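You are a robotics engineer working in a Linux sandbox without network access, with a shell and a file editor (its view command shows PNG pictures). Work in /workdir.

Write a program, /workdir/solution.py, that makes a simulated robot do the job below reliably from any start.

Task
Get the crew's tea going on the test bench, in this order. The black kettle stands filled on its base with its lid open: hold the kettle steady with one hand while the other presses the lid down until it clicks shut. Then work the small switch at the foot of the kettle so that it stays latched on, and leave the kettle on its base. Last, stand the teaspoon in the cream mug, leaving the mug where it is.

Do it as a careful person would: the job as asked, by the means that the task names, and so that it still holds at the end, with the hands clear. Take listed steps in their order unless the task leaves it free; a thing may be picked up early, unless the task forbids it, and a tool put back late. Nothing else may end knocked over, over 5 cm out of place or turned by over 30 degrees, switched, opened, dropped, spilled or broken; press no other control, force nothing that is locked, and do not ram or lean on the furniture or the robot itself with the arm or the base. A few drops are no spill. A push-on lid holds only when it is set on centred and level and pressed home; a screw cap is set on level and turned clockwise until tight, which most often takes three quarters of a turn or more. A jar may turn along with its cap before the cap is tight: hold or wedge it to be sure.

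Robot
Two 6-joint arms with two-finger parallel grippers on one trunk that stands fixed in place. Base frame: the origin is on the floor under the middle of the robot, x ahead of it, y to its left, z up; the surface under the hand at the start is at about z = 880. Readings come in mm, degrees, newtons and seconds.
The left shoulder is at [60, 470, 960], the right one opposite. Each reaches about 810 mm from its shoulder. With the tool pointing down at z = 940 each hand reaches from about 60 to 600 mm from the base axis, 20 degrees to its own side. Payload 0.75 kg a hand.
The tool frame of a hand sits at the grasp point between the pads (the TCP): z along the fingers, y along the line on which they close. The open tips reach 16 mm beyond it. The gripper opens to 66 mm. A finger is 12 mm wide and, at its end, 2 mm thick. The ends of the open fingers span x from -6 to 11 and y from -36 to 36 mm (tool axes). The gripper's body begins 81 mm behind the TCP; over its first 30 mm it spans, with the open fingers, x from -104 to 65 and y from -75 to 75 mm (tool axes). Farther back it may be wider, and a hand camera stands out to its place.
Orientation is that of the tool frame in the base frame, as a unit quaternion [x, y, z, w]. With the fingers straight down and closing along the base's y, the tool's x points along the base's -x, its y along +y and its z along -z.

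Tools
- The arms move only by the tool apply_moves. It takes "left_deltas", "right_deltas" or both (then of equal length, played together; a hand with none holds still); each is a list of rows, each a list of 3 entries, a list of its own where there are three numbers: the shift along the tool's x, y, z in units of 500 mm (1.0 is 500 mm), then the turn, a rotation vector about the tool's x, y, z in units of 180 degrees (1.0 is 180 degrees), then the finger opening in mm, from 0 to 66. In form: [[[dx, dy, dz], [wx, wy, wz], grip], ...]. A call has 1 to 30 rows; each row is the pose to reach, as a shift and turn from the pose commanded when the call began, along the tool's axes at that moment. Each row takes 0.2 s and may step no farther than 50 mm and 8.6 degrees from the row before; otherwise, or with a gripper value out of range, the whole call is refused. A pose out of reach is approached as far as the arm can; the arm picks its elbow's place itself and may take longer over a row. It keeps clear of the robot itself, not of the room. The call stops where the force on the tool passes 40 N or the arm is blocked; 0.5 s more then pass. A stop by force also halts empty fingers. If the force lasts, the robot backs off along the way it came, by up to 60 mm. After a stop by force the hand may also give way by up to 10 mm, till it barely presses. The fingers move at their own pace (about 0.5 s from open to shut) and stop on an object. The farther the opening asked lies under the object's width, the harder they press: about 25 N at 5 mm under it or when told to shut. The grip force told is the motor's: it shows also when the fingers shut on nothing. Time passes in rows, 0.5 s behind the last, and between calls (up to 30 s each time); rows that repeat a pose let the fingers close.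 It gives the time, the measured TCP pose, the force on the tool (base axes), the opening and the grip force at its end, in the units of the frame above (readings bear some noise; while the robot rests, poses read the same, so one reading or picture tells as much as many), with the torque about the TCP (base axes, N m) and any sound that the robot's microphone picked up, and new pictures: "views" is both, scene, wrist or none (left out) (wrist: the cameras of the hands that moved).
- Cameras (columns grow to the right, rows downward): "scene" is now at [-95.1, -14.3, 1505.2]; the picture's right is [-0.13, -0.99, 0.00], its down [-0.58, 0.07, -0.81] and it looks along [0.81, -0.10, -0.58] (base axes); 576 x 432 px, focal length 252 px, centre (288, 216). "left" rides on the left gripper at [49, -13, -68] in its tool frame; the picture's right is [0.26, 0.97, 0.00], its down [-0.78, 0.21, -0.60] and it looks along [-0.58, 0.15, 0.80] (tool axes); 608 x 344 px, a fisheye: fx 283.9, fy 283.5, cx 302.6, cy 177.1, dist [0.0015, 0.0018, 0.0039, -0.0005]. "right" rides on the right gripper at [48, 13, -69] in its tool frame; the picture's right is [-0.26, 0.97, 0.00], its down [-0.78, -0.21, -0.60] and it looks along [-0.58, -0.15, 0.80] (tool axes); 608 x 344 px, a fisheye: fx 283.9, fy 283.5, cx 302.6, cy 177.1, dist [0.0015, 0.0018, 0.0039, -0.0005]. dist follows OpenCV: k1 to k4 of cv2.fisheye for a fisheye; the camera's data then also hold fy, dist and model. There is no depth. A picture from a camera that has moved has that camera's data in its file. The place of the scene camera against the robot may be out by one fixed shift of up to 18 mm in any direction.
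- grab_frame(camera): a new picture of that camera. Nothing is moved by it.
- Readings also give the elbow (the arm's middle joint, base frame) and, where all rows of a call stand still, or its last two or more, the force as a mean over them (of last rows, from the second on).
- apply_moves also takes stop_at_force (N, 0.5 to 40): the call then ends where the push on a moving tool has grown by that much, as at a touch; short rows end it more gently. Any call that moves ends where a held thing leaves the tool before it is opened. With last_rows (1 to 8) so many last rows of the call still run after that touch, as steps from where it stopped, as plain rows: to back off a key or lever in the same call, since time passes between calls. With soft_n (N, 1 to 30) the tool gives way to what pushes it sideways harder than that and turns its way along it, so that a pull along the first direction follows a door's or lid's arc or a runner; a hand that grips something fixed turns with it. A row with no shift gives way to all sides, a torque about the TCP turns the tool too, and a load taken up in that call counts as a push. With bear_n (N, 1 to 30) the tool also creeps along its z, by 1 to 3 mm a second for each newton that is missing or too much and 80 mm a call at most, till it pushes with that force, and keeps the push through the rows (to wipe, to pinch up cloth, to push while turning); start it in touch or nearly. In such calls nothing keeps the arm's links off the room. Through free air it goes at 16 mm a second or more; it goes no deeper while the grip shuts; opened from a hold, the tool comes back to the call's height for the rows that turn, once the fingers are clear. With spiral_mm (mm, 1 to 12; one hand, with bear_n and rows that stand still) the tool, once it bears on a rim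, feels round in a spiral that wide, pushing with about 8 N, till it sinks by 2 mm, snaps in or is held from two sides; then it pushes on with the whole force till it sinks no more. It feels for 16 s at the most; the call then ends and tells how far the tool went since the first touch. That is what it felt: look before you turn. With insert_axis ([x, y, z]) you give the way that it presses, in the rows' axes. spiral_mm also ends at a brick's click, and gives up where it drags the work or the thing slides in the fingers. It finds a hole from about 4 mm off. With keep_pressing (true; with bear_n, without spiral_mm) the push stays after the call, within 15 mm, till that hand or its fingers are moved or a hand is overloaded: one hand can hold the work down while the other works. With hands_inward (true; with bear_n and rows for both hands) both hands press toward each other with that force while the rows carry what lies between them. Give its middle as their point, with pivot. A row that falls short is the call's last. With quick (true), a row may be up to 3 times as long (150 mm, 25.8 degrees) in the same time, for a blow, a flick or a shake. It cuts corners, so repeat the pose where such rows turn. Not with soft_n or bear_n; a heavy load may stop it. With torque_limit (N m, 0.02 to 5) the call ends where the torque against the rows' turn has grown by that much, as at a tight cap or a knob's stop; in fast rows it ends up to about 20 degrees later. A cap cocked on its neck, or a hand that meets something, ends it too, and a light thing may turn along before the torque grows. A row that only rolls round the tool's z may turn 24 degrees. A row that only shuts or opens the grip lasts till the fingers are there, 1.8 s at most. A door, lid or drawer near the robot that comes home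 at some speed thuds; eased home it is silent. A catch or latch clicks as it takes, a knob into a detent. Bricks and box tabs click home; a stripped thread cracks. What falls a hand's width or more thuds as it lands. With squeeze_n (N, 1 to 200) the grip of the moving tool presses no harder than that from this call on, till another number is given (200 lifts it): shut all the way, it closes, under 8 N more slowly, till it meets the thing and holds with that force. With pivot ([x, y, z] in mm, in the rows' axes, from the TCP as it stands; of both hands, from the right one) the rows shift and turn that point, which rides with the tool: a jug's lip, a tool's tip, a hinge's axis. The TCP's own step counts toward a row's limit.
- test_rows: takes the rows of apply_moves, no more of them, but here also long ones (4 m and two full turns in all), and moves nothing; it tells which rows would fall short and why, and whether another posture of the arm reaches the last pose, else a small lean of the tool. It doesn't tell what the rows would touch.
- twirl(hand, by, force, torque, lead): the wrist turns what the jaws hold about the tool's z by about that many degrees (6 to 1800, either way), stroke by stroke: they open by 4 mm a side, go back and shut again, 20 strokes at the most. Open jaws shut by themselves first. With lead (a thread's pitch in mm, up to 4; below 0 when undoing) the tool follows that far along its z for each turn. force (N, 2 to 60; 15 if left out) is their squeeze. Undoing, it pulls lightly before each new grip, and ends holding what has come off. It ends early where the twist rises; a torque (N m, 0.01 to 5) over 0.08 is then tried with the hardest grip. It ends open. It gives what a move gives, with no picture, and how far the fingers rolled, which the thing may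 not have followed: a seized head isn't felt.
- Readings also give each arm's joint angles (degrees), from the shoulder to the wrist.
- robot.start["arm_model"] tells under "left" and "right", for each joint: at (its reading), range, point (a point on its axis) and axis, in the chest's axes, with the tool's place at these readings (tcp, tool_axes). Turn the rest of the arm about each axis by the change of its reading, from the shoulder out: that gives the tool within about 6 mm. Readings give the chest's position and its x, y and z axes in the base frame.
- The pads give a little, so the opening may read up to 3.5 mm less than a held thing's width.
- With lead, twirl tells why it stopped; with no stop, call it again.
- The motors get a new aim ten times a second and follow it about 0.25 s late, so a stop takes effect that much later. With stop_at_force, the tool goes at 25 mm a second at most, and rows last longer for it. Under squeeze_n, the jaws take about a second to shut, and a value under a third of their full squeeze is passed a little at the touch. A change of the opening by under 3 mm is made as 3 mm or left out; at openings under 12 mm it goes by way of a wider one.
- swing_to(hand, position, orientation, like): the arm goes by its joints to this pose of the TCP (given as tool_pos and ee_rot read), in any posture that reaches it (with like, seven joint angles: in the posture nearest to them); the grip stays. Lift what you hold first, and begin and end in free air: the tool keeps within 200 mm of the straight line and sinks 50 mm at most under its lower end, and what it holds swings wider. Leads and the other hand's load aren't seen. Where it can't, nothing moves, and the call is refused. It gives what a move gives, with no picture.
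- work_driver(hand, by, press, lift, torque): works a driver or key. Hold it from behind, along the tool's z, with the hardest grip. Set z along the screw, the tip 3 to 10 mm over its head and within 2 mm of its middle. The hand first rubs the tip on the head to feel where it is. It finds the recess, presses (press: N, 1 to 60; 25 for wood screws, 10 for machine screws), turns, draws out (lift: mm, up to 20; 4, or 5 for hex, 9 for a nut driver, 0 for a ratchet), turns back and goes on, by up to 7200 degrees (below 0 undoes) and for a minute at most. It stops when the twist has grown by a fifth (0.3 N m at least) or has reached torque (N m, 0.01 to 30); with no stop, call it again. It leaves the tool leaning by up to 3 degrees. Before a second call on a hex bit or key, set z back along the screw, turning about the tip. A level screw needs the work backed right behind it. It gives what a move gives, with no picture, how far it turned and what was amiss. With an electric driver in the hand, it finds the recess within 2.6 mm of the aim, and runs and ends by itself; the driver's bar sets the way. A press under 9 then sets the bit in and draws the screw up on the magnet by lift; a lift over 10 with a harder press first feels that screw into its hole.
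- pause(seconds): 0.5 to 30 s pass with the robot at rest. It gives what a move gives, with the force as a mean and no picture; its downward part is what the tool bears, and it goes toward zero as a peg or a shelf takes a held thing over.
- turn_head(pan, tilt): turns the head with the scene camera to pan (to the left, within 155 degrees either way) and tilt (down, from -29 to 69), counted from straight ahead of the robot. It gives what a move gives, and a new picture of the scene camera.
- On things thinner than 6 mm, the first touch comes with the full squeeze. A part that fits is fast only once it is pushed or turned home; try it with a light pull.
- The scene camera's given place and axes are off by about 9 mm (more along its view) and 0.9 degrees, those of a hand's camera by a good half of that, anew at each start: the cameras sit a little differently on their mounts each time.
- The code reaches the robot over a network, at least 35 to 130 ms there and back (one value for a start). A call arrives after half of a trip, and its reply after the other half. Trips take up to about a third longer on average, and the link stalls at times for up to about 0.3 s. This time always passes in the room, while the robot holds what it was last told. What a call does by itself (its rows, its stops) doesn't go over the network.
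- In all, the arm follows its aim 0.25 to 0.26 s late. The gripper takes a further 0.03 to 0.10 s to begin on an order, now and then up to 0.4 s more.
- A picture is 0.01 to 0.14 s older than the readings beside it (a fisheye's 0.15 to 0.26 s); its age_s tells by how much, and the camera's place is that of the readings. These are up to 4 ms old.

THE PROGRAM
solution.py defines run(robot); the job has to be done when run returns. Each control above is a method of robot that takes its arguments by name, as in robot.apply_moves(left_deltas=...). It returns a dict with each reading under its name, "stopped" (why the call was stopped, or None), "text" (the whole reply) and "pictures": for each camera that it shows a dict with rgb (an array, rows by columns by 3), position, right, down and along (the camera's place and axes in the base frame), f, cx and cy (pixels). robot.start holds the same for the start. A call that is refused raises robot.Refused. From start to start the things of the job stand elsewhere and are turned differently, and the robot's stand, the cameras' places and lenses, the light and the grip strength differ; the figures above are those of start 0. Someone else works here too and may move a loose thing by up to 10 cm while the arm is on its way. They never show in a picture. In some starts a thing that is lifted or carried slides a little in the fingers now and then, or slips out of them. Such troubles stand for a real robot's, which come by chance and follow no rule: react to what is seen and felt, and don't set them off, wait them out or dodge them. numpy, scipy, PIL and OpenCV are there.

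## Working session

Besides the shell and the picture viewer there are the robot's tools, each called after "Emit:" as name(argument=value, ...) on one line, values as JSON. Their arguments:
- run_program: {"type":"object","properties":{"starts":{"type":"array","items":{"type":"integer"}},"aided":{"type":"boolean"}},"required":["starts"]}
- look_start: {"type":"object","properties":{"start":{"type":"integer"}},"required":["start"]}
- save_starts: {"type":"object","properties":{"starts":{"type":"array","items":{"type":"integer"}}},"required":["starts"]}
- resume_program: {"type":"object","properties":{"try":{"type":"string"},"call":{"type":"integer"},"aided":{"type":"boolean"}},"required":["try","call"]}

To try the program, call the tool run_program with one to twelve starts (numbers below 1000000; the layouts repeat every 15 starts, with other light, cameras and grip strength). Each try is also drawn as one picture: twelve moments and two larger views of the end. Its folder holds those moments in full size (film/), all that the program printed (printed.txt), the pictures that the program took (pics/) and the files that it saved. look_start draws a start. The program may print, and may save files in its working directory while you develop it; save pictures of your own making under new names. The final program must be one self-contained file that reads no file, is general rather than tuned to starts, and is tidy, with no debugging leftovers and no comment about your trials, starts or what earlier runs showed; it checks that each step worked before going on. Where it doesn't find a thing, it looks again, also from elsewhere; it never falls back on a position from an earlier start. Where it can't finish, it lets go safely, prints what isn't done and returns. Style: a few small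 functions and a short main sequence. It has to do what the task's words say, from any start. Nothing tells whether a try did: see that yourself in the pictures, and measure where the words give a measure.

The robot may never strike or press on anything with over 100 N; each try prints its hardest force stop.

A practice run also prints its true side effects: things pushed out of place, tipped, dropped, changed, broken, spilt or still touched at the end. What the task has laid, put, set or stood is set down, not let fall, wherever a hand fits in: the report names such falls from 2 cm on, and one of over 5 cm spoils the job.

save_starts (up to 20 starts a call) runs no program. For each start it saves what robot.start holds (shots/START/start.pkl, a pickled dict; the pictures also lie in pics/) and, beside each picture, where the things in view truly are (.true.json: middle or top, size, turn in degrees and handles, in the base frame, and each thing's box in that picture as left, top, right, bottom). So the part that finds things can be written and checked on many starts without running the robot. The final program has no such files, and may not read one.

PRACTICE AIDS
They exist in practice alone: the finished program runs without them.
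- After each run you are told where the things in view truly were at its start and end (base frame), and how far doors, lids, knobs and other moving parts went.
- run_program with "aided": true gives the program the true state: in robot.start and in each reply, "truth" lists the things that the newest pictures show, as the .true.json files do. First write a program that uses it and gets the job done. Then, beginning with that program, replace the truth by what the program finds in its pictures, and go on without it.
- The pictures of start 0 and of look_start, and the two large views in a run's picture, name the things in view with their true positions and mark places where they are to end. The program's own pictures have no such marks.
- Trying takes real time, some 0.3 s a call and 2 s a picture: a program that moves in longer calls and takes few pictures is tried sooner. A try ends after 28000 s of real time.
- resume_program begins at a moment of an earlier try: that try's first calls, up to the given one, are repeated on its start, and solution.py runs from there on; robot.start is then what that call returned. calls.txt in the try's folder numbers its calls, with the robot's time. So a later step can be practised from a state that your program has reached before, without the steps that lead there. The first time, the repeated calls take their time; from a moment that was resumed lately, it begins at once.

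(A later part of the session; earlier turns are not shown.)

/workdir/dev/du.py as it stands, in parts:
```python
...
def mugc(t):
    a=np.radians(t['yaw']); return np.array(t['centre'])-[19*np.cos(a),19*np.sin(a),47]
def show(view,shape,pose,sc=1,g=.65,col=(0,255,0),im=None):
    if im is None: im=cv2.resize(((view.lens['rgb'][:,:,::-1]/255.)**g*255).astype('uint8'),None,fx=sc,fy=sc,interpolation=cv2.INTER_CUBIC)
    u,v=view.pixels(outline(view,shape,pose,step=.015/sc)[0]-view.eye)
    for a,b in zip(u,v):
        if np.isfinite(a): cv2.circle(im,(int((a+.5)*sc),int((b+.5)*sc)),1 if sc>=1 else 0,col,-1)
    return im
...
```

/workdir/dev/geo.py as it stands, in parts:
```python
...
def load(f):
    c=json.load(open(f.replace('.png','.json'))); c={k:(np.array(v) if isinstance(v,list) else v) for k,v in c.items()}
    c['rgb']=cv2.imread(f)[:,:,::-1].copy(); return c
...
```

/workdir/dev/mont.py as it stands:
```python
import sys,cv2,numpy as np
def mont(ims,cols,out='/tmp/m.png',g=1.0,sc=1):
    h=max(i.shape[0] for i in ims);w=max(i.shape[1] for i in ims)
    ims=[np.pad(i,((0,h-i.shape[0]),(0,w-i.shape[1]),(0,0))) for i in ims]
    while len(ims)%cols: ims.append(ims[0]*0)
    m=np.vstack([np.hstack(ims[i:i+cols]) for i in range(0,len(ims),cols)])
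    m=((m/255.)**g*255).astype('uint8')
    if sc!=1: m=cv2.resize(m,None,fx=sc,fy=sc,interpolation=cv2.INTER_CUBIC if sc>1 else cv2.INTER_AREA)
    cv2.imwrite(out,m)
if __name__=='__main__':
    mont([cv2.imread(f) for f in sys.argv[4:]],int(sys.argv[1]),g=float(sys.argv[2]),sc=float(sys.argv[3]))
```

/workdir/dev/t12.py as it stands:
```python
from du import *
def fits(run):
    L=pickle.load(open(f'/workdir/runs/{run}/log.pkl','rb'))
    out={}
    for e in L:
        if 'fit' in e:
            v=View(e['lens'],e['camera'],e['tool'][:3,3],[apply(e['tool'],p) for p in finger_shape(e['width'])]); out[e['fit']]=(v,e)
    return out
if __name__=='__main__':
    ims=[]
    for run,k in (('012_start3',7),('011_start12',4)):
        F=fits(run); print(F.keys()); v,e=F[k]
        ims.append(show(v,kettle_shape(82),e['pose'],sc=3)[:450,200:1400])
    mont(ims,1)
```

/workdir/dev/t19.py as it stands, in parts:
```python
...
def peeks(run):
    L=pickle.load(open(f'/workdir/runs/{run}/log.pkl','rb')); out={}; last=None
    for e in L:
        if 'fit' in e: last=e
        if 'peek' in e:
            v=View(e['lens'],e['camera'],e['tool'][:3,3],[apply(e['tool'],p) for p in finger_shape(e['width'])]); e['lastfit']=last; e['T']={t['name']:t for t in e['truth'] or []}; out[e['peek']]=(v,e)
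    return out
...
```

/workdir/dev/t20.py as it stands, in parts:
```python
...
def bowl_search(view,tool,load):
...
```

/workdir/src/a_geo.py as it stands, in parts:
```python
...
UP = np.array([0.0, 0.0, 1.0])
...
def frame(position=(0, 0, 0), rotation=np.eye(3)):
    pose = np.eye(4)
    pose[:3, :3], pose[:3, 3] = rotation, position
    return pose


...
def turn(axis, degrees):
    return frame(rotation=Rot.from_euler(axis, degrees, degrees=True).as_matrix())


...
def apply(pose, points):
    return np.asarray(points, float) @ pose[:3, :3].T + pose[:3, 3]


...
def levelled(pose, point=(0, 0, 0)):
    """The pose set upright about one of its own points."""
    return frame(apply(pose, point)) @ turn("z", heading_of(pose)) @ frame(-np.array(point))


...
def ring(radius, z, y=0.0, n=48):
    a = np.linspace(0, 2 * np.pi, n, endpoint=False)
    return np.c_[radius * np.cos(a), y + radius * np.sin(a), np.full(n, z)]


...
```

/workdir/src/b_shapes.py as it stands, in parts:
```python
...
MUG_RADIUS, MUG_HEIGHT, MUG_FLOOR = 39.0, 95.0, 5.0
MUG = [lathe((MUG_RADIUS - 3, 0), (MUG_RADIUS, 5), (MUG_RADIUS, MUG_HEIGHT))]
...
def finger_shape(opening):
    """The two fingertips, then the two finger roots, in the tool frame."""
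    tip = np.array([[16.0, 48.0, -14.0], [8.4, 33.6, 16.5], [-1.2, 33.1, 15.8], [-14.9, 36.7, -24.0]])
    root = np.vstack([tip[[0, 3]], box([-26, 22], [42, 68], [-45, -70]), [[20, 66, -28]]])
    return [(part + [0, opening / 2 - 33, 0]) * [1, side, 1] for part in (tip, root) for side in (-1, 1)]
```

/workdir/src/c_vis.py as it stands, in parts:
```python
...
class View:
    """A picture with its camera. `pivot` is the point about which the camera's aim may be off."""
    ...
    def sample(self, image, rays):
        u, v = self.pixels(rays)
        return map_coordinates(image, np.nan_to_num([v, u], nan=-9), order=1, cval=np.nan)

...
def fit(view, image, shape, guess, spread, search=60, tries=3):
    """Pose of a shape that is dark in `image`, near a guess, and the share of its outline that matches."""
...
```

```bash
cd /workdir; ls runs; cut -c1-150 runs/015_start23/notes.txt | sed 's/  */ /g' | awk '/lamp/{f=1} f' | grep -v "^ [0-9-]" | cut -c1-140; tail -50 runs/015_start23/calls.txt | cut -c1-60 | paste - - 
```

```text
002_start0
003_start0
004_start0
007_start0
008_start0
009_start0
010_start1
010_start14
010_start3
011_start12
011_start3
012_start3
013_start1
013_start3
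013_start7
013_start8
014_start3
015_start16
015_start17
015_start19
015_start22
015_start23
015_start27
016_start3
lamp 0.02
 mv r t 78.40 [312.9 -12.3 959.5] err [-0.7 -0.6 -0.2] 0.50 f [ -7.7 -14.7 -3.2] w 0.00 q [ 68. 19. 89. -24. 50. 145.]
 mv r t 80.20 [314.3 -11.7 945.9] err [ 0.7 -0. 0.2] 0.10 f [0. 2.4 6.4] w 0.00 q [ 68. 20. 90. -25. 48. 146.]
 mv r t 81.30 [314.3 -11.9 941.8] err [ 0.7 -0.2 0.1] 0.20 f [1.1 2.3 6.2] w 0.00 q [ 68. 20. 91. -25. 47. 147.]
 mv r t 82.50 [313.5 -12.1 938. ] err [-0.1 -0.4 0.3] 0.10 f [0. 3. 5.8] w 0.00 q [ 68. 20. 91. -25. 46. 147.]
 mv r t 83.60 [313.4 -10.8 933.9] err [-0.2 0.9 0.2] 0.20 f [0.6 0. 6.6] w 0.00 q [ 68. 21. 91. -25. 46. 147.]
 !! right 84.70 click None
 mv r t 84.70 [313.6 -12. 928.4] err [ 0. -0.3 -1.3] 0.10 f [2.2 3.2 6. ] w 0.00 q [ 68. 21. 92. -26. 45. 148.]
 mv r t 86.50 [294. -23.8 980.7] err [-0.6 -0.6 -3.8] 0.40 f [ 7.3 16.4 -1.1] w 0.00 q [ 70. 15. 91. -24. 53. 146.]
peek 45 after switch w 65.60 ettle:[423 20 994]/-91.0/0 e lid:-0.0 witch:14.0 spoon:[ 317 -212 887]/-111.0/0 mug:[ 469 -226 927]/-159.0/0
lamp 0.59
 mv r t 90.10 [ 296.7 -144.4 1128.8] err [-1. 0.8 3.8] 0.70 f [-0.1 3.3 -7.5] w 65.60 q [ 51. -15. 101. 8. 56. 94.]
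 mv r t 93.20 [ 266.8 -201. 1210.9] err [-0.6 -2.1 3.2] 0.40 f [ 0.1 2.6 -8.5] w 65.60 q [ 47. -23. 92. 9. 73. 93.]
 mv r t 94.10 [ 266.8 -201.1 1211.3] err [ 0. -0.1 0.4] 0.10 f [ 0.9 3.7 -6.5] w 65.60 q [ 47. -23. 92. 9. 74. 93.]
survey kettle [430.4 53.9 888.4] 1 0.96
survey mug [ 509.1 -225.6 883.1] 0 0.96
survey spoon [ 334. -216. 880.] -104 0.64
fit 7 r [ 320.4 -192.7 905. ] [ -1.9 1.5 -111.6] moved at tcp [-4. 21.7 24.5] 0.85
 rough 0.66 [ 327. -166.9 880. ] [ 335.1 -155.5 904.5]
 mv r t 112.20 [ 333. -162.9 977.3] err [1.1 0.5 1.8] 0.30 f [0.7 0.3 5.5] w 65.60 q [ 48. 11. 91. -0. 77. 160.]
fit 8 r [ 311.3 -208.4 882. ] [ -2. 2.3 -112.5] moved at tcp [ -5.4 -16.7 -22.8] 0.83
 rough 0.69 [ 325.3 -171.6 880. ] [ 326.7 -171.4 881.8]
 mv r t 115.40 [ 323.6 -178. 920.9] err [0.2 1.3 3.1] 0.10 f [0.3 2.6 5.7] w 33.60 q [ 48. 12. 102. 0. 66. 160.]
 mv r t 117.60 [ 324.6 -179.8 898.7] err [ 1.2 -0.5 0.9] 0.20 f [ 3.5 2.8 14. ] w 33.60 q [ 48. 13. 104. -0. 62. 160.]
 mv r t 118.90 [ 324.5 -179.8 898.6] err [ 1.1 -0.5 8.8] 1.00 f [ 2.8 -1.4 26.1] w 33.60 q [ 48. 13. 105. -0. 61. 160.]
 mv r t 119.80 [ 324.5 -180. 898.7] err [ 1.1 -0.7 0.9] 1.20 f [ 2.6 1.5 14.5] w 33.60 q [ 48. 13. 105. -0. 61. 160.]
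peek 70 touched w 33.60 ettle:[423 20 994]/-91.0/0 e lid:-0.0 witch:14.0 spoon:[ 317 -212 887]/-111.0/0 mug:[ 469 -226 927]/-159.0/0
peek 71 pinched w 7.40 ettle:[423 20 994]/-91.0/0 e lid:-0.0 witch:14.0 spoon:[ 312 -210 887]/-110.0/1 mug:[ 469 -226 927]/-159.0/0
 mv r t 123.00 [ 321.7 -179. 924.3] err [ 1.1 -1.4 -3.9] 0.60 f [ 0.5 0.6 -9.2] w 7.40 q [ 48. 11. 103. 0. 66. 160.]
peek 73 raised w 7.40 ettle:[423 20 994]/-91.0/0 e lid:-0.0 witch:14.0 spoon:[ 313 -211 913]/-111.0/1 mug:[ 469 -226 927]/-159.0/0
 mv r t 124.80 [ 321.8 -179.3 1034.4] err [ 0.1 -0.3 0.1] 0.20 f [ 1.8 -0.2 -8.3] w 7.40 q [ 48. 6. 88. 0. 86. 161.]
peek 75 lifted w 7.40 ettle:[423 20 994]/-91.0/0 e lid:-0.0 witch:14.0 spoon:[ 313 -211 1023]/-112.0/1 mug:[ 469 -226 927]/-159.0/0
standing plans [(52, 75), (55, 60), (58, 45), (62, 90)]
fit 9 r [ 488.1 -214.3 894.3] [2. 1.8 0.2] moved at tcp [-13.1 2.7 11.7] 0.85
 mv r t 129.80 [ 467.5 -298.4 1124. ] err [ 1. -1.9 -5.3] 0.70 f [18.2 1.4 7.5] w 7.40 q [ 9. 5. 78. 32. 83. 114.]
fit 10 r [ 486.6 -214.1 894.9] [2.4 1.8 0.1] moved at tcp [ 5.4 -9.3 -2.5] 0.88
peek 80 sighted w 7.40 ettle:[423 20 994]/-91.0/0 e lid:-0.0 witch:14.0 spoon:[ 461 -319 1093]/-105.0/33 mug:[ 469 -226 927]/-159.0/0
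 mv r t 133.00 [ 490.4 -214.1 1128.3] err [-0. 0.7 2.2] 0.40 f [ 0.7 -1.3 6. ] w 7.40 q [10. 7. 98. 84. 63. 79.]
peek 82 over mug w 7.40 ettle:[423 20 994]/-91.0/0 e lid:-0.0 witch:14.0 spoon:[ 485 -205 1085]/-101.0/76 mug:[ 469 -226 927]/-159.0/0
 mv r t 137.00 [ 490.2 -212.5 1002.3] err [-0.2 2.3 1.2] 0.30 f [1.5 1.1 4.8] w 7.40 q [ 10. 18. 110. 96. 63. 53.]
peek 84 in mug w 7.40 ettle:[423 20 994]/-91.0/0 e lid:-0.0 witch:14.0 spoon:[ 482 -202 961]/-101.0/77 mug:[ 469 -226 927]/-159.0/0
peek 85 released w 30.40 ettle:[423 20 994]/-91.0/0 e lid:-0.0 witch:14.0 spoon:[ 484 -195 952]/-101.0/71 mug:[ 469 -226 927]/-159.0/0
 mv r t 140.80 [ 472. -278.9 1053.1] err [-0.5 -0.5 -2.9] 0.50 f [12.1 1.9 -4.6] w 30.40 q [ 0. 9. 112. 87. 72. 62.]
peek 87 end w 65.90 ettle:[423 20 994]/-91.0/0 e lid:-0.0 witch:14.0 spoon:[ 484 -195 952]/-101.0/71 mug:[ 469 -226 927]/-159.0/0
 mv r t 144.90 [ 447.8 -373.7 1075.4] err [0.4 0.1 2. ] 0.50 f [ 0.6 1.2 -7.7] w 65.90 q [-15. 5. 112. 79. 86. 63.]
 mv r t 146.40 [ 447.8 -374.1 1148.6] err [ 0. -0.4 -1.4] 0.20 f [ 0.9 0.6 -8.2] w 65.90 q [-15. 0. 104. 79. 88. 76.]
46 81.3 s apply_moves	47 82.5 s apply_moves
48 83.6 s apply_moves	49 84.7 s apply_moves
50 86.5 s apply_moves	51 87.6 s apply_moves
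52 87.7 s grab_frame	53 87.7 s grab_frame
54 90.1 s apply_moves	55 90.8 s apply_moves
56 93.2 s apply_moves	57 94.1 s apply_moves
58 98.5 s apply_moves	59 99.5 s turn_head
60 101.1 s turn_head	61 102.3 s turn_head
62 109.7 s apply_moves	63 109.7 s grab_frame
64 112.2 s apply_moves	65 112.2 s grab_frame
66 114.1 s apply_moves	67 115.4 s apply_moves
68 117.6 s apply_moves	69 118.9 s apply_moves
70 119.8 s apply_moves	71 119.9 s grab_frame
72 120.8 s apply_moves	73 120.9 s grab_frame
74 123.0 s apply_moves	75 123.1 s grab_frame
76 124.8 s apply_moves	77 124.9 s grab_frame
78 128.4 s apply_moves	79 128.4 s grab_frame
80 129.8 s apply_moves	81 129.8 s grab_frame
82 130.0 s grab_frame	83 133.0 s apply_moves
84 133.0 s grab_frame	85 137.0 s apply_moves
86 137.1 s grab_frame	87 138.0 s apply_moves
88 138.1 s grab_frame	89 140.8 s apply_moves
90 141.8 s apply_moves	91 141.8 s grab_frame
92 142.5 s apply_moves	93 144.9 s apply_moves
94 146.4 s apply_moves	95 152.4 s apply_moves
```

```bash
cd /workdir/dev; cat t19.py | head -30; cat du.py | head -40; python3 - <<'E'
from t20 import *
ims=[]
for run in ['014_start3']+[f'015_start{s}' for s in (16,22,23,19,27)]:
    P=peeks(run); v,e=P['over mug']; g=levelled(e['lastfit']['pose'],95*UP)
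    res,sp=bowl_search(v,e['tool'],e['load']); b=max(res,key=lambda r:r[0])
    print(run,round(b[0],2),b[1:3],'far',round(max(r[0] for r in res if abs(r[1]-b[1])>9),2))
    v.hiders=[]
    ims.append(show(v,MUG,g,sc=1))
mont(ims,3,sc=.8)
E
```

```text
from t12 import *
def peeks(run):
    L=pickle.load(open(f'/workdir/runs/{run}/log.pkl','rb')); out={}; last=None
    for e in L:
        if 'fit' in e: last=e
        if 'peek' in e:
            v=View(e['lens'],e['camera'],e['tool'][:3,3],[apply(e['tool'],p) for p in finger_shape(e['width'])]); e['lastfit']=last; e['T']={t['name']:t for t in e['truth'] or []}; out[e['peek']]=(v,e)
    return out
if __name__=='__main__':
    ims=[]
    for run in ['014_start3']+[f'015_start{s}' for s in (16,22,23,19,27,17)]:
        v,e=peeks(run)['over mug']; hid=v.hiders; v.hiders=[]
        im=show(v,MUG,levelled(e['lastfit']['pose'],95*UP),sc=2,col=(0,0,255))
        for h in hid: im=show(v,[h],frame(),sc=2,im=im,col=(255,128,0))
        im=show(v,SPOON,e['tool']@e['load'],sc=2,im=im)
        ims.append(im[:,480:900])
    mont(ims,4,sc=.8)
import sys,pickle,json,glob,re,time
for f in sorted(glob.glob('/workdir/src/[a-y]_*.py')): exec(compile(open(f).read(),f,'exec'))
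from mont import mont
np.set_printoptions(precision=1,suppress=True,linewidth=200)
def loadpic(f):
    c=json.load(open(f.replace('.png','.json'))); c={k:(np.array(v) if isinstance(v,list) else v) for k,v in c.items()}
    c['rgb']=cv2.imread(f)[:,:,::-1].copy(); return c
def shot(n):
    d=pickle.load(open(f'/workdir/shots/{n}/start.pkl','rb'))
    T={t['name']:t for t in json.load(open(glob.glob(f'/workdir/shots/{n}/pics/*scene.true.json')[0]))['things']}
    return d,T
def mugc(t):
    a=np.radians(t['yaw']); return np.array(t['centre'])-[19*np.cos(a),19*np.sin(a),47]
def show(view,shape,pose,sc=1,g=.65,col=(0,255,0),im=None):
    if im is None: im=cv2.resize(((view.lens['rgb'][:,:,::-1]/255.)**g*255).astype('uint8'),None,fx=sc,fy=sc,interpolation=cv2.INTER_CUBIC)
    u,v=view.pixels(outline(view,shape,pose,step=.015/sc)[0]-view.eye)
    for a,b in zip(u,v):
        if np.isfinite(a): cv2.circle(im,(int((a+.5)*sc),int((b+.5)*sc)),1 if sc>=1 else 0,col,-1)
    return im
def note(*a,**k): pass
logreply=notemove=notefit=peek=note
class Fake:
    def __init__(s,n): s.start=shot(n)[0]
014_start3 0.51 (11, 0) far 0.48
015_start16 0.48 (-14, -4) far 0.41
015_start22 0.77 (-10, -2) far 0.28
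015_start23 0.66 (-13, 0) far 0.45
015_start19 0.54 (-14, 4) far 0.45
015_start27 0.59 (0, -2) far 0.29
```

View /tmp/m.png

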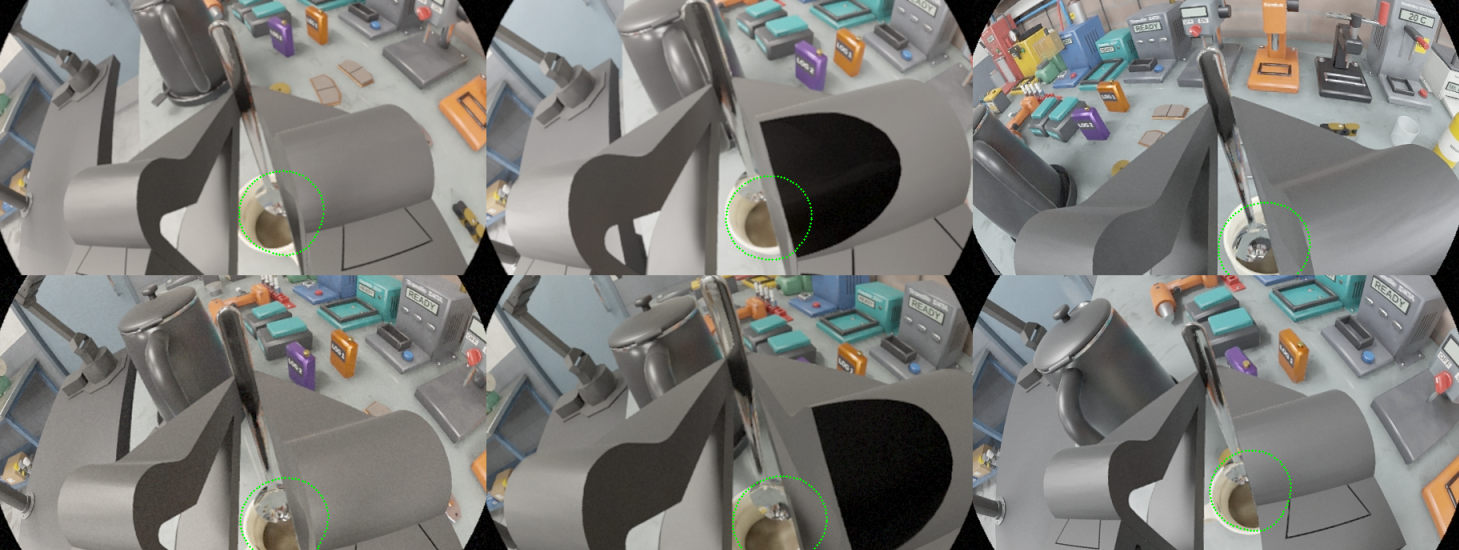

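```bash
cd /workdir/dev; python3 - <<'E'
from t20 import *
ims=[]
for run in ['014_start3']+[f'015_start{s}' for s in (16,22,23,19,27)]:
    P=peeks(run); v,e=P['end']; g=levelled(e['lastfit']['pose'],95*UP)
    m,sh=fit(v,v.not_cream,MUG,g,[10,10,6,.01,1,1,1],search=18); print(sh)
    ims.append(show(v,MUG,m,sc=1))
mont(ims,3,sc=.8)
E
```

```text
0.9213483146067416
0.8888888888888888
0.9509803921568627
0.8932038834951457
0.9333333333333333
0.8571428571428571
```

View /tmp/m.png

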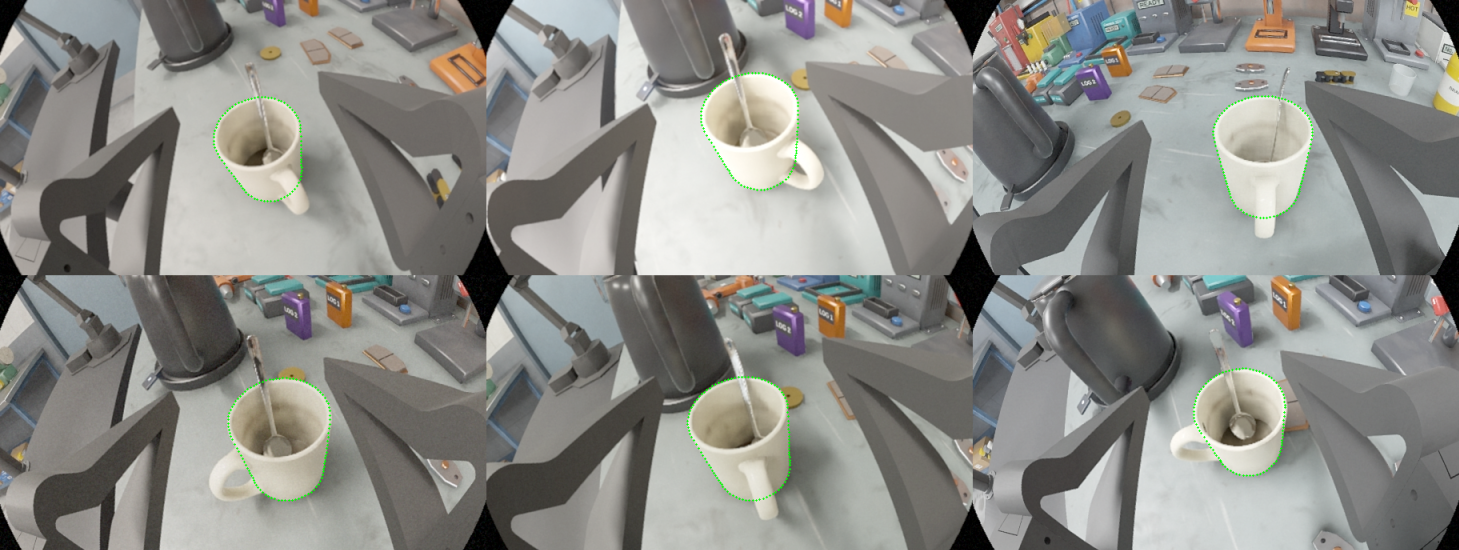

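```bash
cd /workdir/dev; python3 - <<'E'
from t20 import *
def speck(view): return abs(cv2.Laplacian(cv2.GaussianBlur(view.colour[...,1],(0,0),1.0),cv2.CV_32F))
def streak(v,m):
    sp=np.minimum(speck(v)/0.04,1)
    out=[]
    for a in range(0,360,4):
        for b in range(0,360,30):
            p0=apply(m@turn('z',a),[34,0,95]); p1=apply(m@turn('z',b),[15,0,10])
            pts=np.linspace(p0,p1,30)
            # in the mouth
            r=pts-v.eye; t=(p0[2]-v.eye[2])/r[:,2]; q=v.eye+r*t[:,None]
            ok=np.linalg.norm(apply(np.linalg.inv(m),q)[:,:2],axis=1)<29
            if ok.sum()>8: out.append(np.mean(v.sample(sp,r[ok])))
    return max(out)
for run in ['014_start3']+[f'015_start{s}' for s in (16,22,23,19,27,17)]:
    P=peeks(run); o=[]
    for tag in ('end','sighted'):
        v,e=P[tag]; g=levelled(e['lastfit']['pose'],95*UP)
        m,sh=fit(v,v.not_cream,MUG,g,[10,10,6,.01,1,1,1],search=18)
        pts=apply(m,np.vstack([ring(r,95,n=int(6*r)) for r in range(2,29)]))
        s=v.sample(speck(v),pts-v.eye)
        o+=[tag,np.round(100*np.nanpercentile(s,[50,90,97]),1),round(streak(v,m),2)]
    print(run,*o)
E
```

```text
014_start3 end [ 0.8  6.2 11.1] 0.95 sighted [ 2.9 13.6 22. ] 1.0
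015_start16 end [0.5 3.7 6.3] 0.83 sighted [ 1.1  7.8 12.4] 1.0
015_start22 end [0.5 1.8 4.1] 0.78 sighted [ 1.1  7.4 14.3] 1.0
015_start23 end [1.  4.6 8.5] 0.88 sighted [ 2.2 14.5 21.3] 0.98
015_start19 end [0.6 3.5 6.2] 0.92 sighted [ 1.9 11.8 20.4] 1.0
015_start27 end [ 0.9  6.6 12.6] 0.85 sighted [ 1.7 13.3 21.9] 1.0
015_start17 end [ 0.9  5.6 10.1] 0.84 sighted [ 1.8 14.2 21.7] 0.99
```

```bash
cd /workdir/dev; cat > t21.py <<'E'
from t20 import *
def speck(view): return abs(cv2.Laplacian(cv2.GaussianBlur(view.colour[...,1],(0,0),1.0),cv2.CV_32F))
def streak(v,m):
    sp=np.minimum(speck(v)/0.04,1)
    out=[0]
    for a in range(0,360,4):
        for b in range(0,360,30):
            p0=apply(m@turn('z',a),[34,0,95]); p1=apply(m@turn('z',b),[15,0,10])
            pts=np.linspace(p0,p1,30)
            r=pts-v.eye; t=(p0[2]-v.eye[2])/r[:,2]; q=v.eye+r*t[:,None]
            ok=np.linalg.norm(apply(np.linalg.inv(m),q)[:,:2],axis=1)<27
            if ok.sum()>8: out.append(np.mean(v.sample(sp,r[ok])))
    return max(out)
ims=[]
for run in ['014_start3']+[f'015_start{s}' for s in (16,22,23,19,27,17)]:
    L=pickle.load(open(f'/workdir/runs/{run}/log.pkl','rb')); T=peeks(run)['after switch'][1]['T']; mug=frame(mugc(peeks(run)['end'][1]['T']['mug']))
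    for e in L:
        if 'lens' in e and e.get('load') is None and e['width']>60 and e['tool'][1,3]<100:
            v=View(e['lens'],e['camera'],e['tool'][:3,3],[apply(e['tool'],p) for p in finger_shape(e['width'])])
            m,sh=fit(v,v.not_cream,MUG,mug,[20,20,15,.01,2,2,2])
            if sh>.7:
                pts=apply(m,np.vstack([ring(r,95,n=int(6*r)) for r in range(2,27)]))
                s=v.sample(speck(v),pts-v.eye)
                print(run,e.get('fit',e.get('peek')),round(sh,2),int(np.linalg.norm(v.eye-apply(m,95*UP))),np.round(100*np.nanpercentile(s,[50,90,97]),1),round(streak(v,m),2))
E
python3 t21.py
```

```text
014_start3 1 1.0 252 [0.9 3.  4.6] 0.56
014_start3 5 1.0 387 [0.2 0.7 1.7] 0
014_start3 6 0.95 375 [nan nan nan] 0
014_start3 after switch 0.95 376 [nan nan nan] 0
014_start3 7 1.0 319 [0.2 0.8 1.1] 0
014_start3 8 1.0 279 [ 0.5  5.  12.1] 0
014_start3 end 0.92 199 [ 0.8  6.2 10.9] 0.95
015_start16 1 0.94 229 [0.8 4.5 8.3] 0.57
015_start16 2 0.95 165 [0.9 3.  6.5] 0.7
015_start16 5 1.0 303 [0.2 0.5 1. ] 0.06
015_start16 6 1.0 256 [0.2 1.4 4.9] 0
015_start16 after switch 1.0 258 [0.2 2.7 6.8] 0
015_start16 7 0.91 283 [0.2 0.5 0.7] 0.1
015_start16 8 0.92 261 [0.2 3.8 7.5] 0
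015_start16 9 0.92 282 [0.2 0.5 0.8] 0.12
015_start16 10 0.91 258 [0.2 3.8 7.4] 0
015_start16 end 0.88 179 [0.6 3.8 6.4] 0.89
015_start22 1 1.0 263 [nan nan nan] 0
015_start22 5 0.94 425 [0.3 0.9 1.5] 0
015_start22 6 0.77 416 [nan nan nan] 0
015_start22 after switch 0.78 409 [nan nan nan] 0
015_start22 7 0.85 220 [1.1 2.6 4.2] 0.81
015_start22 8 0.85 193 [nan nan nan] 0
015_start22 9 0.88 221 [1.1 2.5 3.7] 0.85
015_start22 10 0.9 200 [nan nan nan] 0
015_start22 end 0.95 177 [0.5 1.9 4.7] 0.78
015_start23 1 0.91 231 [1.6 4.2 6.3] 0.78
015_start23 2 0.94 205 [1.4 5.  9.6] 0.83
015_start23 5 0.97 364 [0.4 1.  1.5] 0
015_start23 6 0.96 335 [ 0.7  8.2 13.9] 0
015_start23 after switch 0.92 329 [ 1.  11.6 15.5] 0
015_start23 7 0.85 194 [0.6 1.3 1.8] 0.35
015_start23 8 0.86 172 [nan nan nan] 0
015_start23 end 0.89 168 [1.1 4.6 8.8] 0.88
015_start19 1 0.96 230 [1.  3.  7.5] 0.65
015_start19 2 0.98 168 [1.1 3.  5.4] 0.66
015_start19 5 0.93 304 [0.3 0.6 0.9] 0
015_start19 6 0.94 273 [0.3 1.8 6.7] 0
015_start19 after switch 0.94 271 [0.4 2.2 7.4] 0
015_start19 7 0.78 191 [0.3 0.7 0.9] 0.13
015_start19 8 0.82 126 [nan nan nan] 0
015_start19 end 0.94 172 [0.6 3.6 6.4] 0.91
015_start27 3 0.73 438 [ 5.5  9.3 11.6] 0
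015_start27 5 1.0 392 [ 1.5 17.5 22.3] 0
015_start27 7 1.0 304 [ 0.7 11.  15.5] 0.45
015_start27 9 1.0 303 [ 0.8 11.6 15.2] 0.51
015_start27 end 0.89 186 [ 1.   7.  13.9] 1.0
015_start17 1 1.0 251 [1.2 3.6 7.1] 0.63
015_start17 5 0.92 390 [0.2 0.6 0.9] 0
015_start17 6 0.9 365 [nan nan nan] 0
015_start17 after switch 0.95 359 [nan nan nan] 0
015_start17 7 0.93 300 [0.2 0.8 1.4] 0.19
015_start17 8 0.95 275 [0.4 4.6 9.6] 0
015_start17 end 0.92 189 [ 0.9  5.6 10.8] 0.89
numpy/lib/_nanfunctions_impl.py:1406: RuntimeWarning: All-NaN slice encountered
  return _nanquantile_unchecked(
```

```bash
cd /workdir/dev; cat > t21.py <<'E'
from t20 import *
import warnings; warnings.simplefilter('ignore')
def handle_shows(view, mug):
    far = frame(mug[:3, 3]) @ turn("z", np.degrees(np.arctan2(*(mug[:3, 3] - view.eye)[1::-1])) - 180)
    wall = apply(far, [ring(MUG_RADIUS - 4, z, n=200)[60:141] for z in range(62, 88, 3)])
    shade = view.sample(view.colour[..., 1], wall - view.eye)
    lines = abs(2 * shade[:, 4:-4] - shade[:, :-8] - shade[:, 8:])
    return np.median(lines.max(1))
for run in ['014_start3']+[f'015_start{s}' for s in (16,22,23,19,27,17)]:
    L=pickle.load(open(f'/workdir/runs/{run}/log.pkl','rb')); mug=frame(mugc(peeks(run)['end'][1]['T']['mug'])); o=[]
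    for e in L:
        if 'lens' in e and e.get('load') is None and e['width']>60 and e['tool'][1,3]<100:
            v=View(e['lens'],e['camera'],e['tool'][:3,3],[apply(e['tool'],p) for p in finger_shape(e['width'])])
            if np.linalg.norm(v.eye-apply(mug,95*UP))>270: continue
            m,sh=fit(v,v.not_cream,MUG,mug,[20,20,15,.01,2,2,2])
            if sh>.7: o.append(f"{e.get('fit',e.get('peek'))}:{handle_shows(v,m):.2f}")
    print(run,*o)
E
python3 t21.py
```

```text
014_start3 1:nan end:0.42
015_start16 1:0.07 2:0.20 6:0.05 after switch:nan 8:0.02 10:0.02 end:0.37
015_start22 1:nan 7:1.21 8:nan 9:0.84 10:nan end:0.30
015_start23 1:0.10 2:nan 7:nan 8:nan end:0.60
015_start19 1:0.06 2:0.11 7:nan 8:nan end:0.93
015_start27 end:0.62
015_start17 1:nan end:0.48
```

```bash
cd /workdir; for r in runs/01[345]*; do grep -B4 "touched" $r/notes.txt | grep "mv r" | sed 's/  */ /g; s/ w .*//; s/mv r t [0-9.]* //' | tr '\n' '|' | sed 's/\[[-0-9. ]*\] err//g'; echo; done; for r in runs/015*; do grep -B5 "click" $r/notes.txt | grep "mv l" | sed 's/  */ /g; s/ w .*//; s/mv l t [0-9.]* //' | tr '\n' '|' | sed 's/\[[-0-9. ]*\] err//g'; grep -A3 -m1 "click" $r/notes.txt | grep "mv l" | sed 's/  */ /g; s/ w .*//; s/mv l t [0-9.]* //' | tr '\n' '|' | sed 's/\[[-0-9. ]*\] err//g'; echo; done
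```

```text
  [ 0.5 -0.9 0.6] 0.20 f [2. 2.6 5.3]|  [ 0.9 -0.8 2.7] 0.50 f [1.9 0.6 9.9]|  [ 1.4 -0.5 10.3] 0.80 f [-0.1 -2. 23.8]|  [ 1.2 -0.8 -5.6] 0.90 f [ 5.9 4.5 15.1]|
  [2. 1. 0.6] 0.20 f [2.5 0.1 6.6]|  [-0.4 -0.1 0.9] 0.20 f [2. 0.7 7.2]|  [-0.3 0.2 6.5] 0.60 f [-3.4 -3.7 25.3]|  [-0.4 0.1 -1.5] 0.80 f [-0.6 -1.2 11.6]|
  [-0.1 -1.3 -1.6] 0.10 f [1.8 3. 5.2]|  [ 0.8 -0.2 4.2] 0.30 f [ 0.3 -0.1 11.5]|  [ 2.1 1.4 12.2] 1.30 f [-2.9 -4.5 26.6]|  [ 1.9 1.5 -3.7] 1.30 f [-4. -6.8 12.8]|
  [ 0.2 0.7 -0.2] 0.30 f [1.4 2. 7.2]|  [ 1.7 -0.2 3.8] 0.20 f [ 0.4 2.7 20.1]|  [ 1.9 0.1 11.4] 1.50 f [ 0.5 -3.4 37.2]|  [ 1.2 -0.1 -4.4] 1.70 f [ 3.9 2.8 19.3]|
  [-0.4 1.1 0.4] 0.20 f [15.5 17.9 2.5]|  [1.7 1.1 5.7] 0.90 f [3.4 4.6 7.2]|  [2.1 0.7 5.4] 1.10 f [ -9.3 -10.2 -1.8]|  [-0.2 0.4 -2.3] 0.30 f [16.2 17.6 1. ]|  [-0.6 0.1 2.8] 0.50 f [13.6 16.8 7.3]|  [-0.6 0.4 10.5] 0.80 f [ 1.4 2.4 19.1]|  [ -0.6 0.1 -13.4] 0.80 f [10.1 12.1 13.9]|
  [0.2 1.3 3.1] 0.10 f [0.3 2.6 5.7]|  [ 1.2 -0.5 0.9] 0.20 f [ 3.5 2.8 14. ]|  [ 1.1 -0.5 8.8] 1.00 f [ 2.8 -1.4 26.1]|  [ 1.1 -0.7 0.9] 1.20 f [ 2.6 1.5 14.5]|
  [ 1. -0.6 1.5] 0.40 f [0.3 3.1 6.9]|  [0.9 0.2 0.2] 0.20 f [1.6 3.4 7.2]|  [1.7 0.4 6.5] 0.50 f [ 1.6 5.2 23.6]|  [ 1.3 0.2 -1.4] 0.40 f [-2.3 -1.8 7.5]|
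  [-1.6 2.1 -0.2] 0.30 f [ 3. -14. 4.7]|  [1.7 1.4 0.3] 0.20 f [ 2.9 -12. 4.7]|  [ 1. 1.2 -0.7] 0.40 f [ 3.2 -10.5 4.4]|  [ 1.1 1.5 -1.1] 0.50 f [ 5. -11.2 4.1]|  [0.3 0.7 0.9] 0.70 f [ 5.2 -9.8 5.7]|  [ 0.3 -0. 5.7] 0.30 f [ 4.5 -10.3 7.9]|
  [-1.6 2.1 0.4] 0.20 f [ 5.1 -13.3 5.3]|  [ 0.8 1. -0.4] 0.30 f [ 4.6 -14. 5.5]|  [ 0.5 0.8 -0.2] 0.40 f [ 6.7 -13.2 5.3]|  [ 0.5 0.5 -0.6] 0.30 f [ 6.1 -13.1 4.5]|  [0.7 0.1 0.3] 0.30 f [ 7. -11.7 5.1]|  [ 0.1 -0.9 5. ] 0.90 f [ 10.4 -15.4 8.2]|
  [-1.4 0.2 0.4] 0.50 f [ 2.6 -15.1 5.8]|  [-1.4 0.9 -1.1] 0.50 f [ 1.2 -15.1 4.3]|  [-1. 0.4 -0.8] 0.20 f [ 0.2 -13.6 4.2]|  [ 1. -0.9 -0.2] 0.60 f [ 0.4 -13.2 4.4]|  [ 0.9 -0.1 -1.2] 0.40 f [ 1.7 -13.6 3.5]|  [ 0.6 -1.3 3.1] 0.50 f [ 4.5 -16.8 4.4]|
  [0.1 0.7 0.3] 0.60 f [ 8. -17.8 0.4]|  [0.3 0.4 1.3] 0.20 f [ 8.3 -16.4 1.4]|  [0.7 0.9 1.9] 0.10 f [ 6.2 -16.2 1.6]|  [-0.4 1.2 1.7] 0.70 f [ 6.6 -13. 2. ]|  [0.1 1.6 1.2] 0.60 f [ 7.8 -12.1 3.7]|  [0.4 1.5 3.7] 0.80 f [ 6.2 -10.5 5.6]|  [-0.2 -1.6 -2.3] 0.40 f [ 1.8 -0.6 -6. ]|
  [-1. 1.9 -1.3] 0.70 f [ 3. -16.8 6.3]|  [ 0. 0.6 -0.7] 0.20 f [ 2.1 -11.4 3.5]|  [ 1.9 0.2 -0.8] 0.30 f [ 3.3 -15.8 5.9]|  [ 0.1 1.1 -1.8] 0.30 f [ 5.9 -15.8 5.4]|  [-0.2 0.3 -0. ] 0.50 f [ 4.5 -15.5 4. ]|  [-0.3 -1. 5.5] 0.70 f [ 3.6 -14.2 7.1]|
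  [-4.9 -0.2 -1.4] 0.90 f [ -1.7 -17.2 5.5]|  [ 0. -1.3 -1.7] 0.40 f [ -1.2 -18.2 5.2]|  [-0.5 -0.8 -2.8] 0.10 f [ -0.1 -19.6 3.6]|  [-1.6 -1.3 -2. ] 0.60 f [ 1.2 -21.4 3.2]|  [-0.7 -1.8 -1.4] 0.50 f [ -0.3 -21.3 2.7]|  [-1.7 -2.2 2.5] 1.00 f [ 0.4 -23. 3.3]|
```

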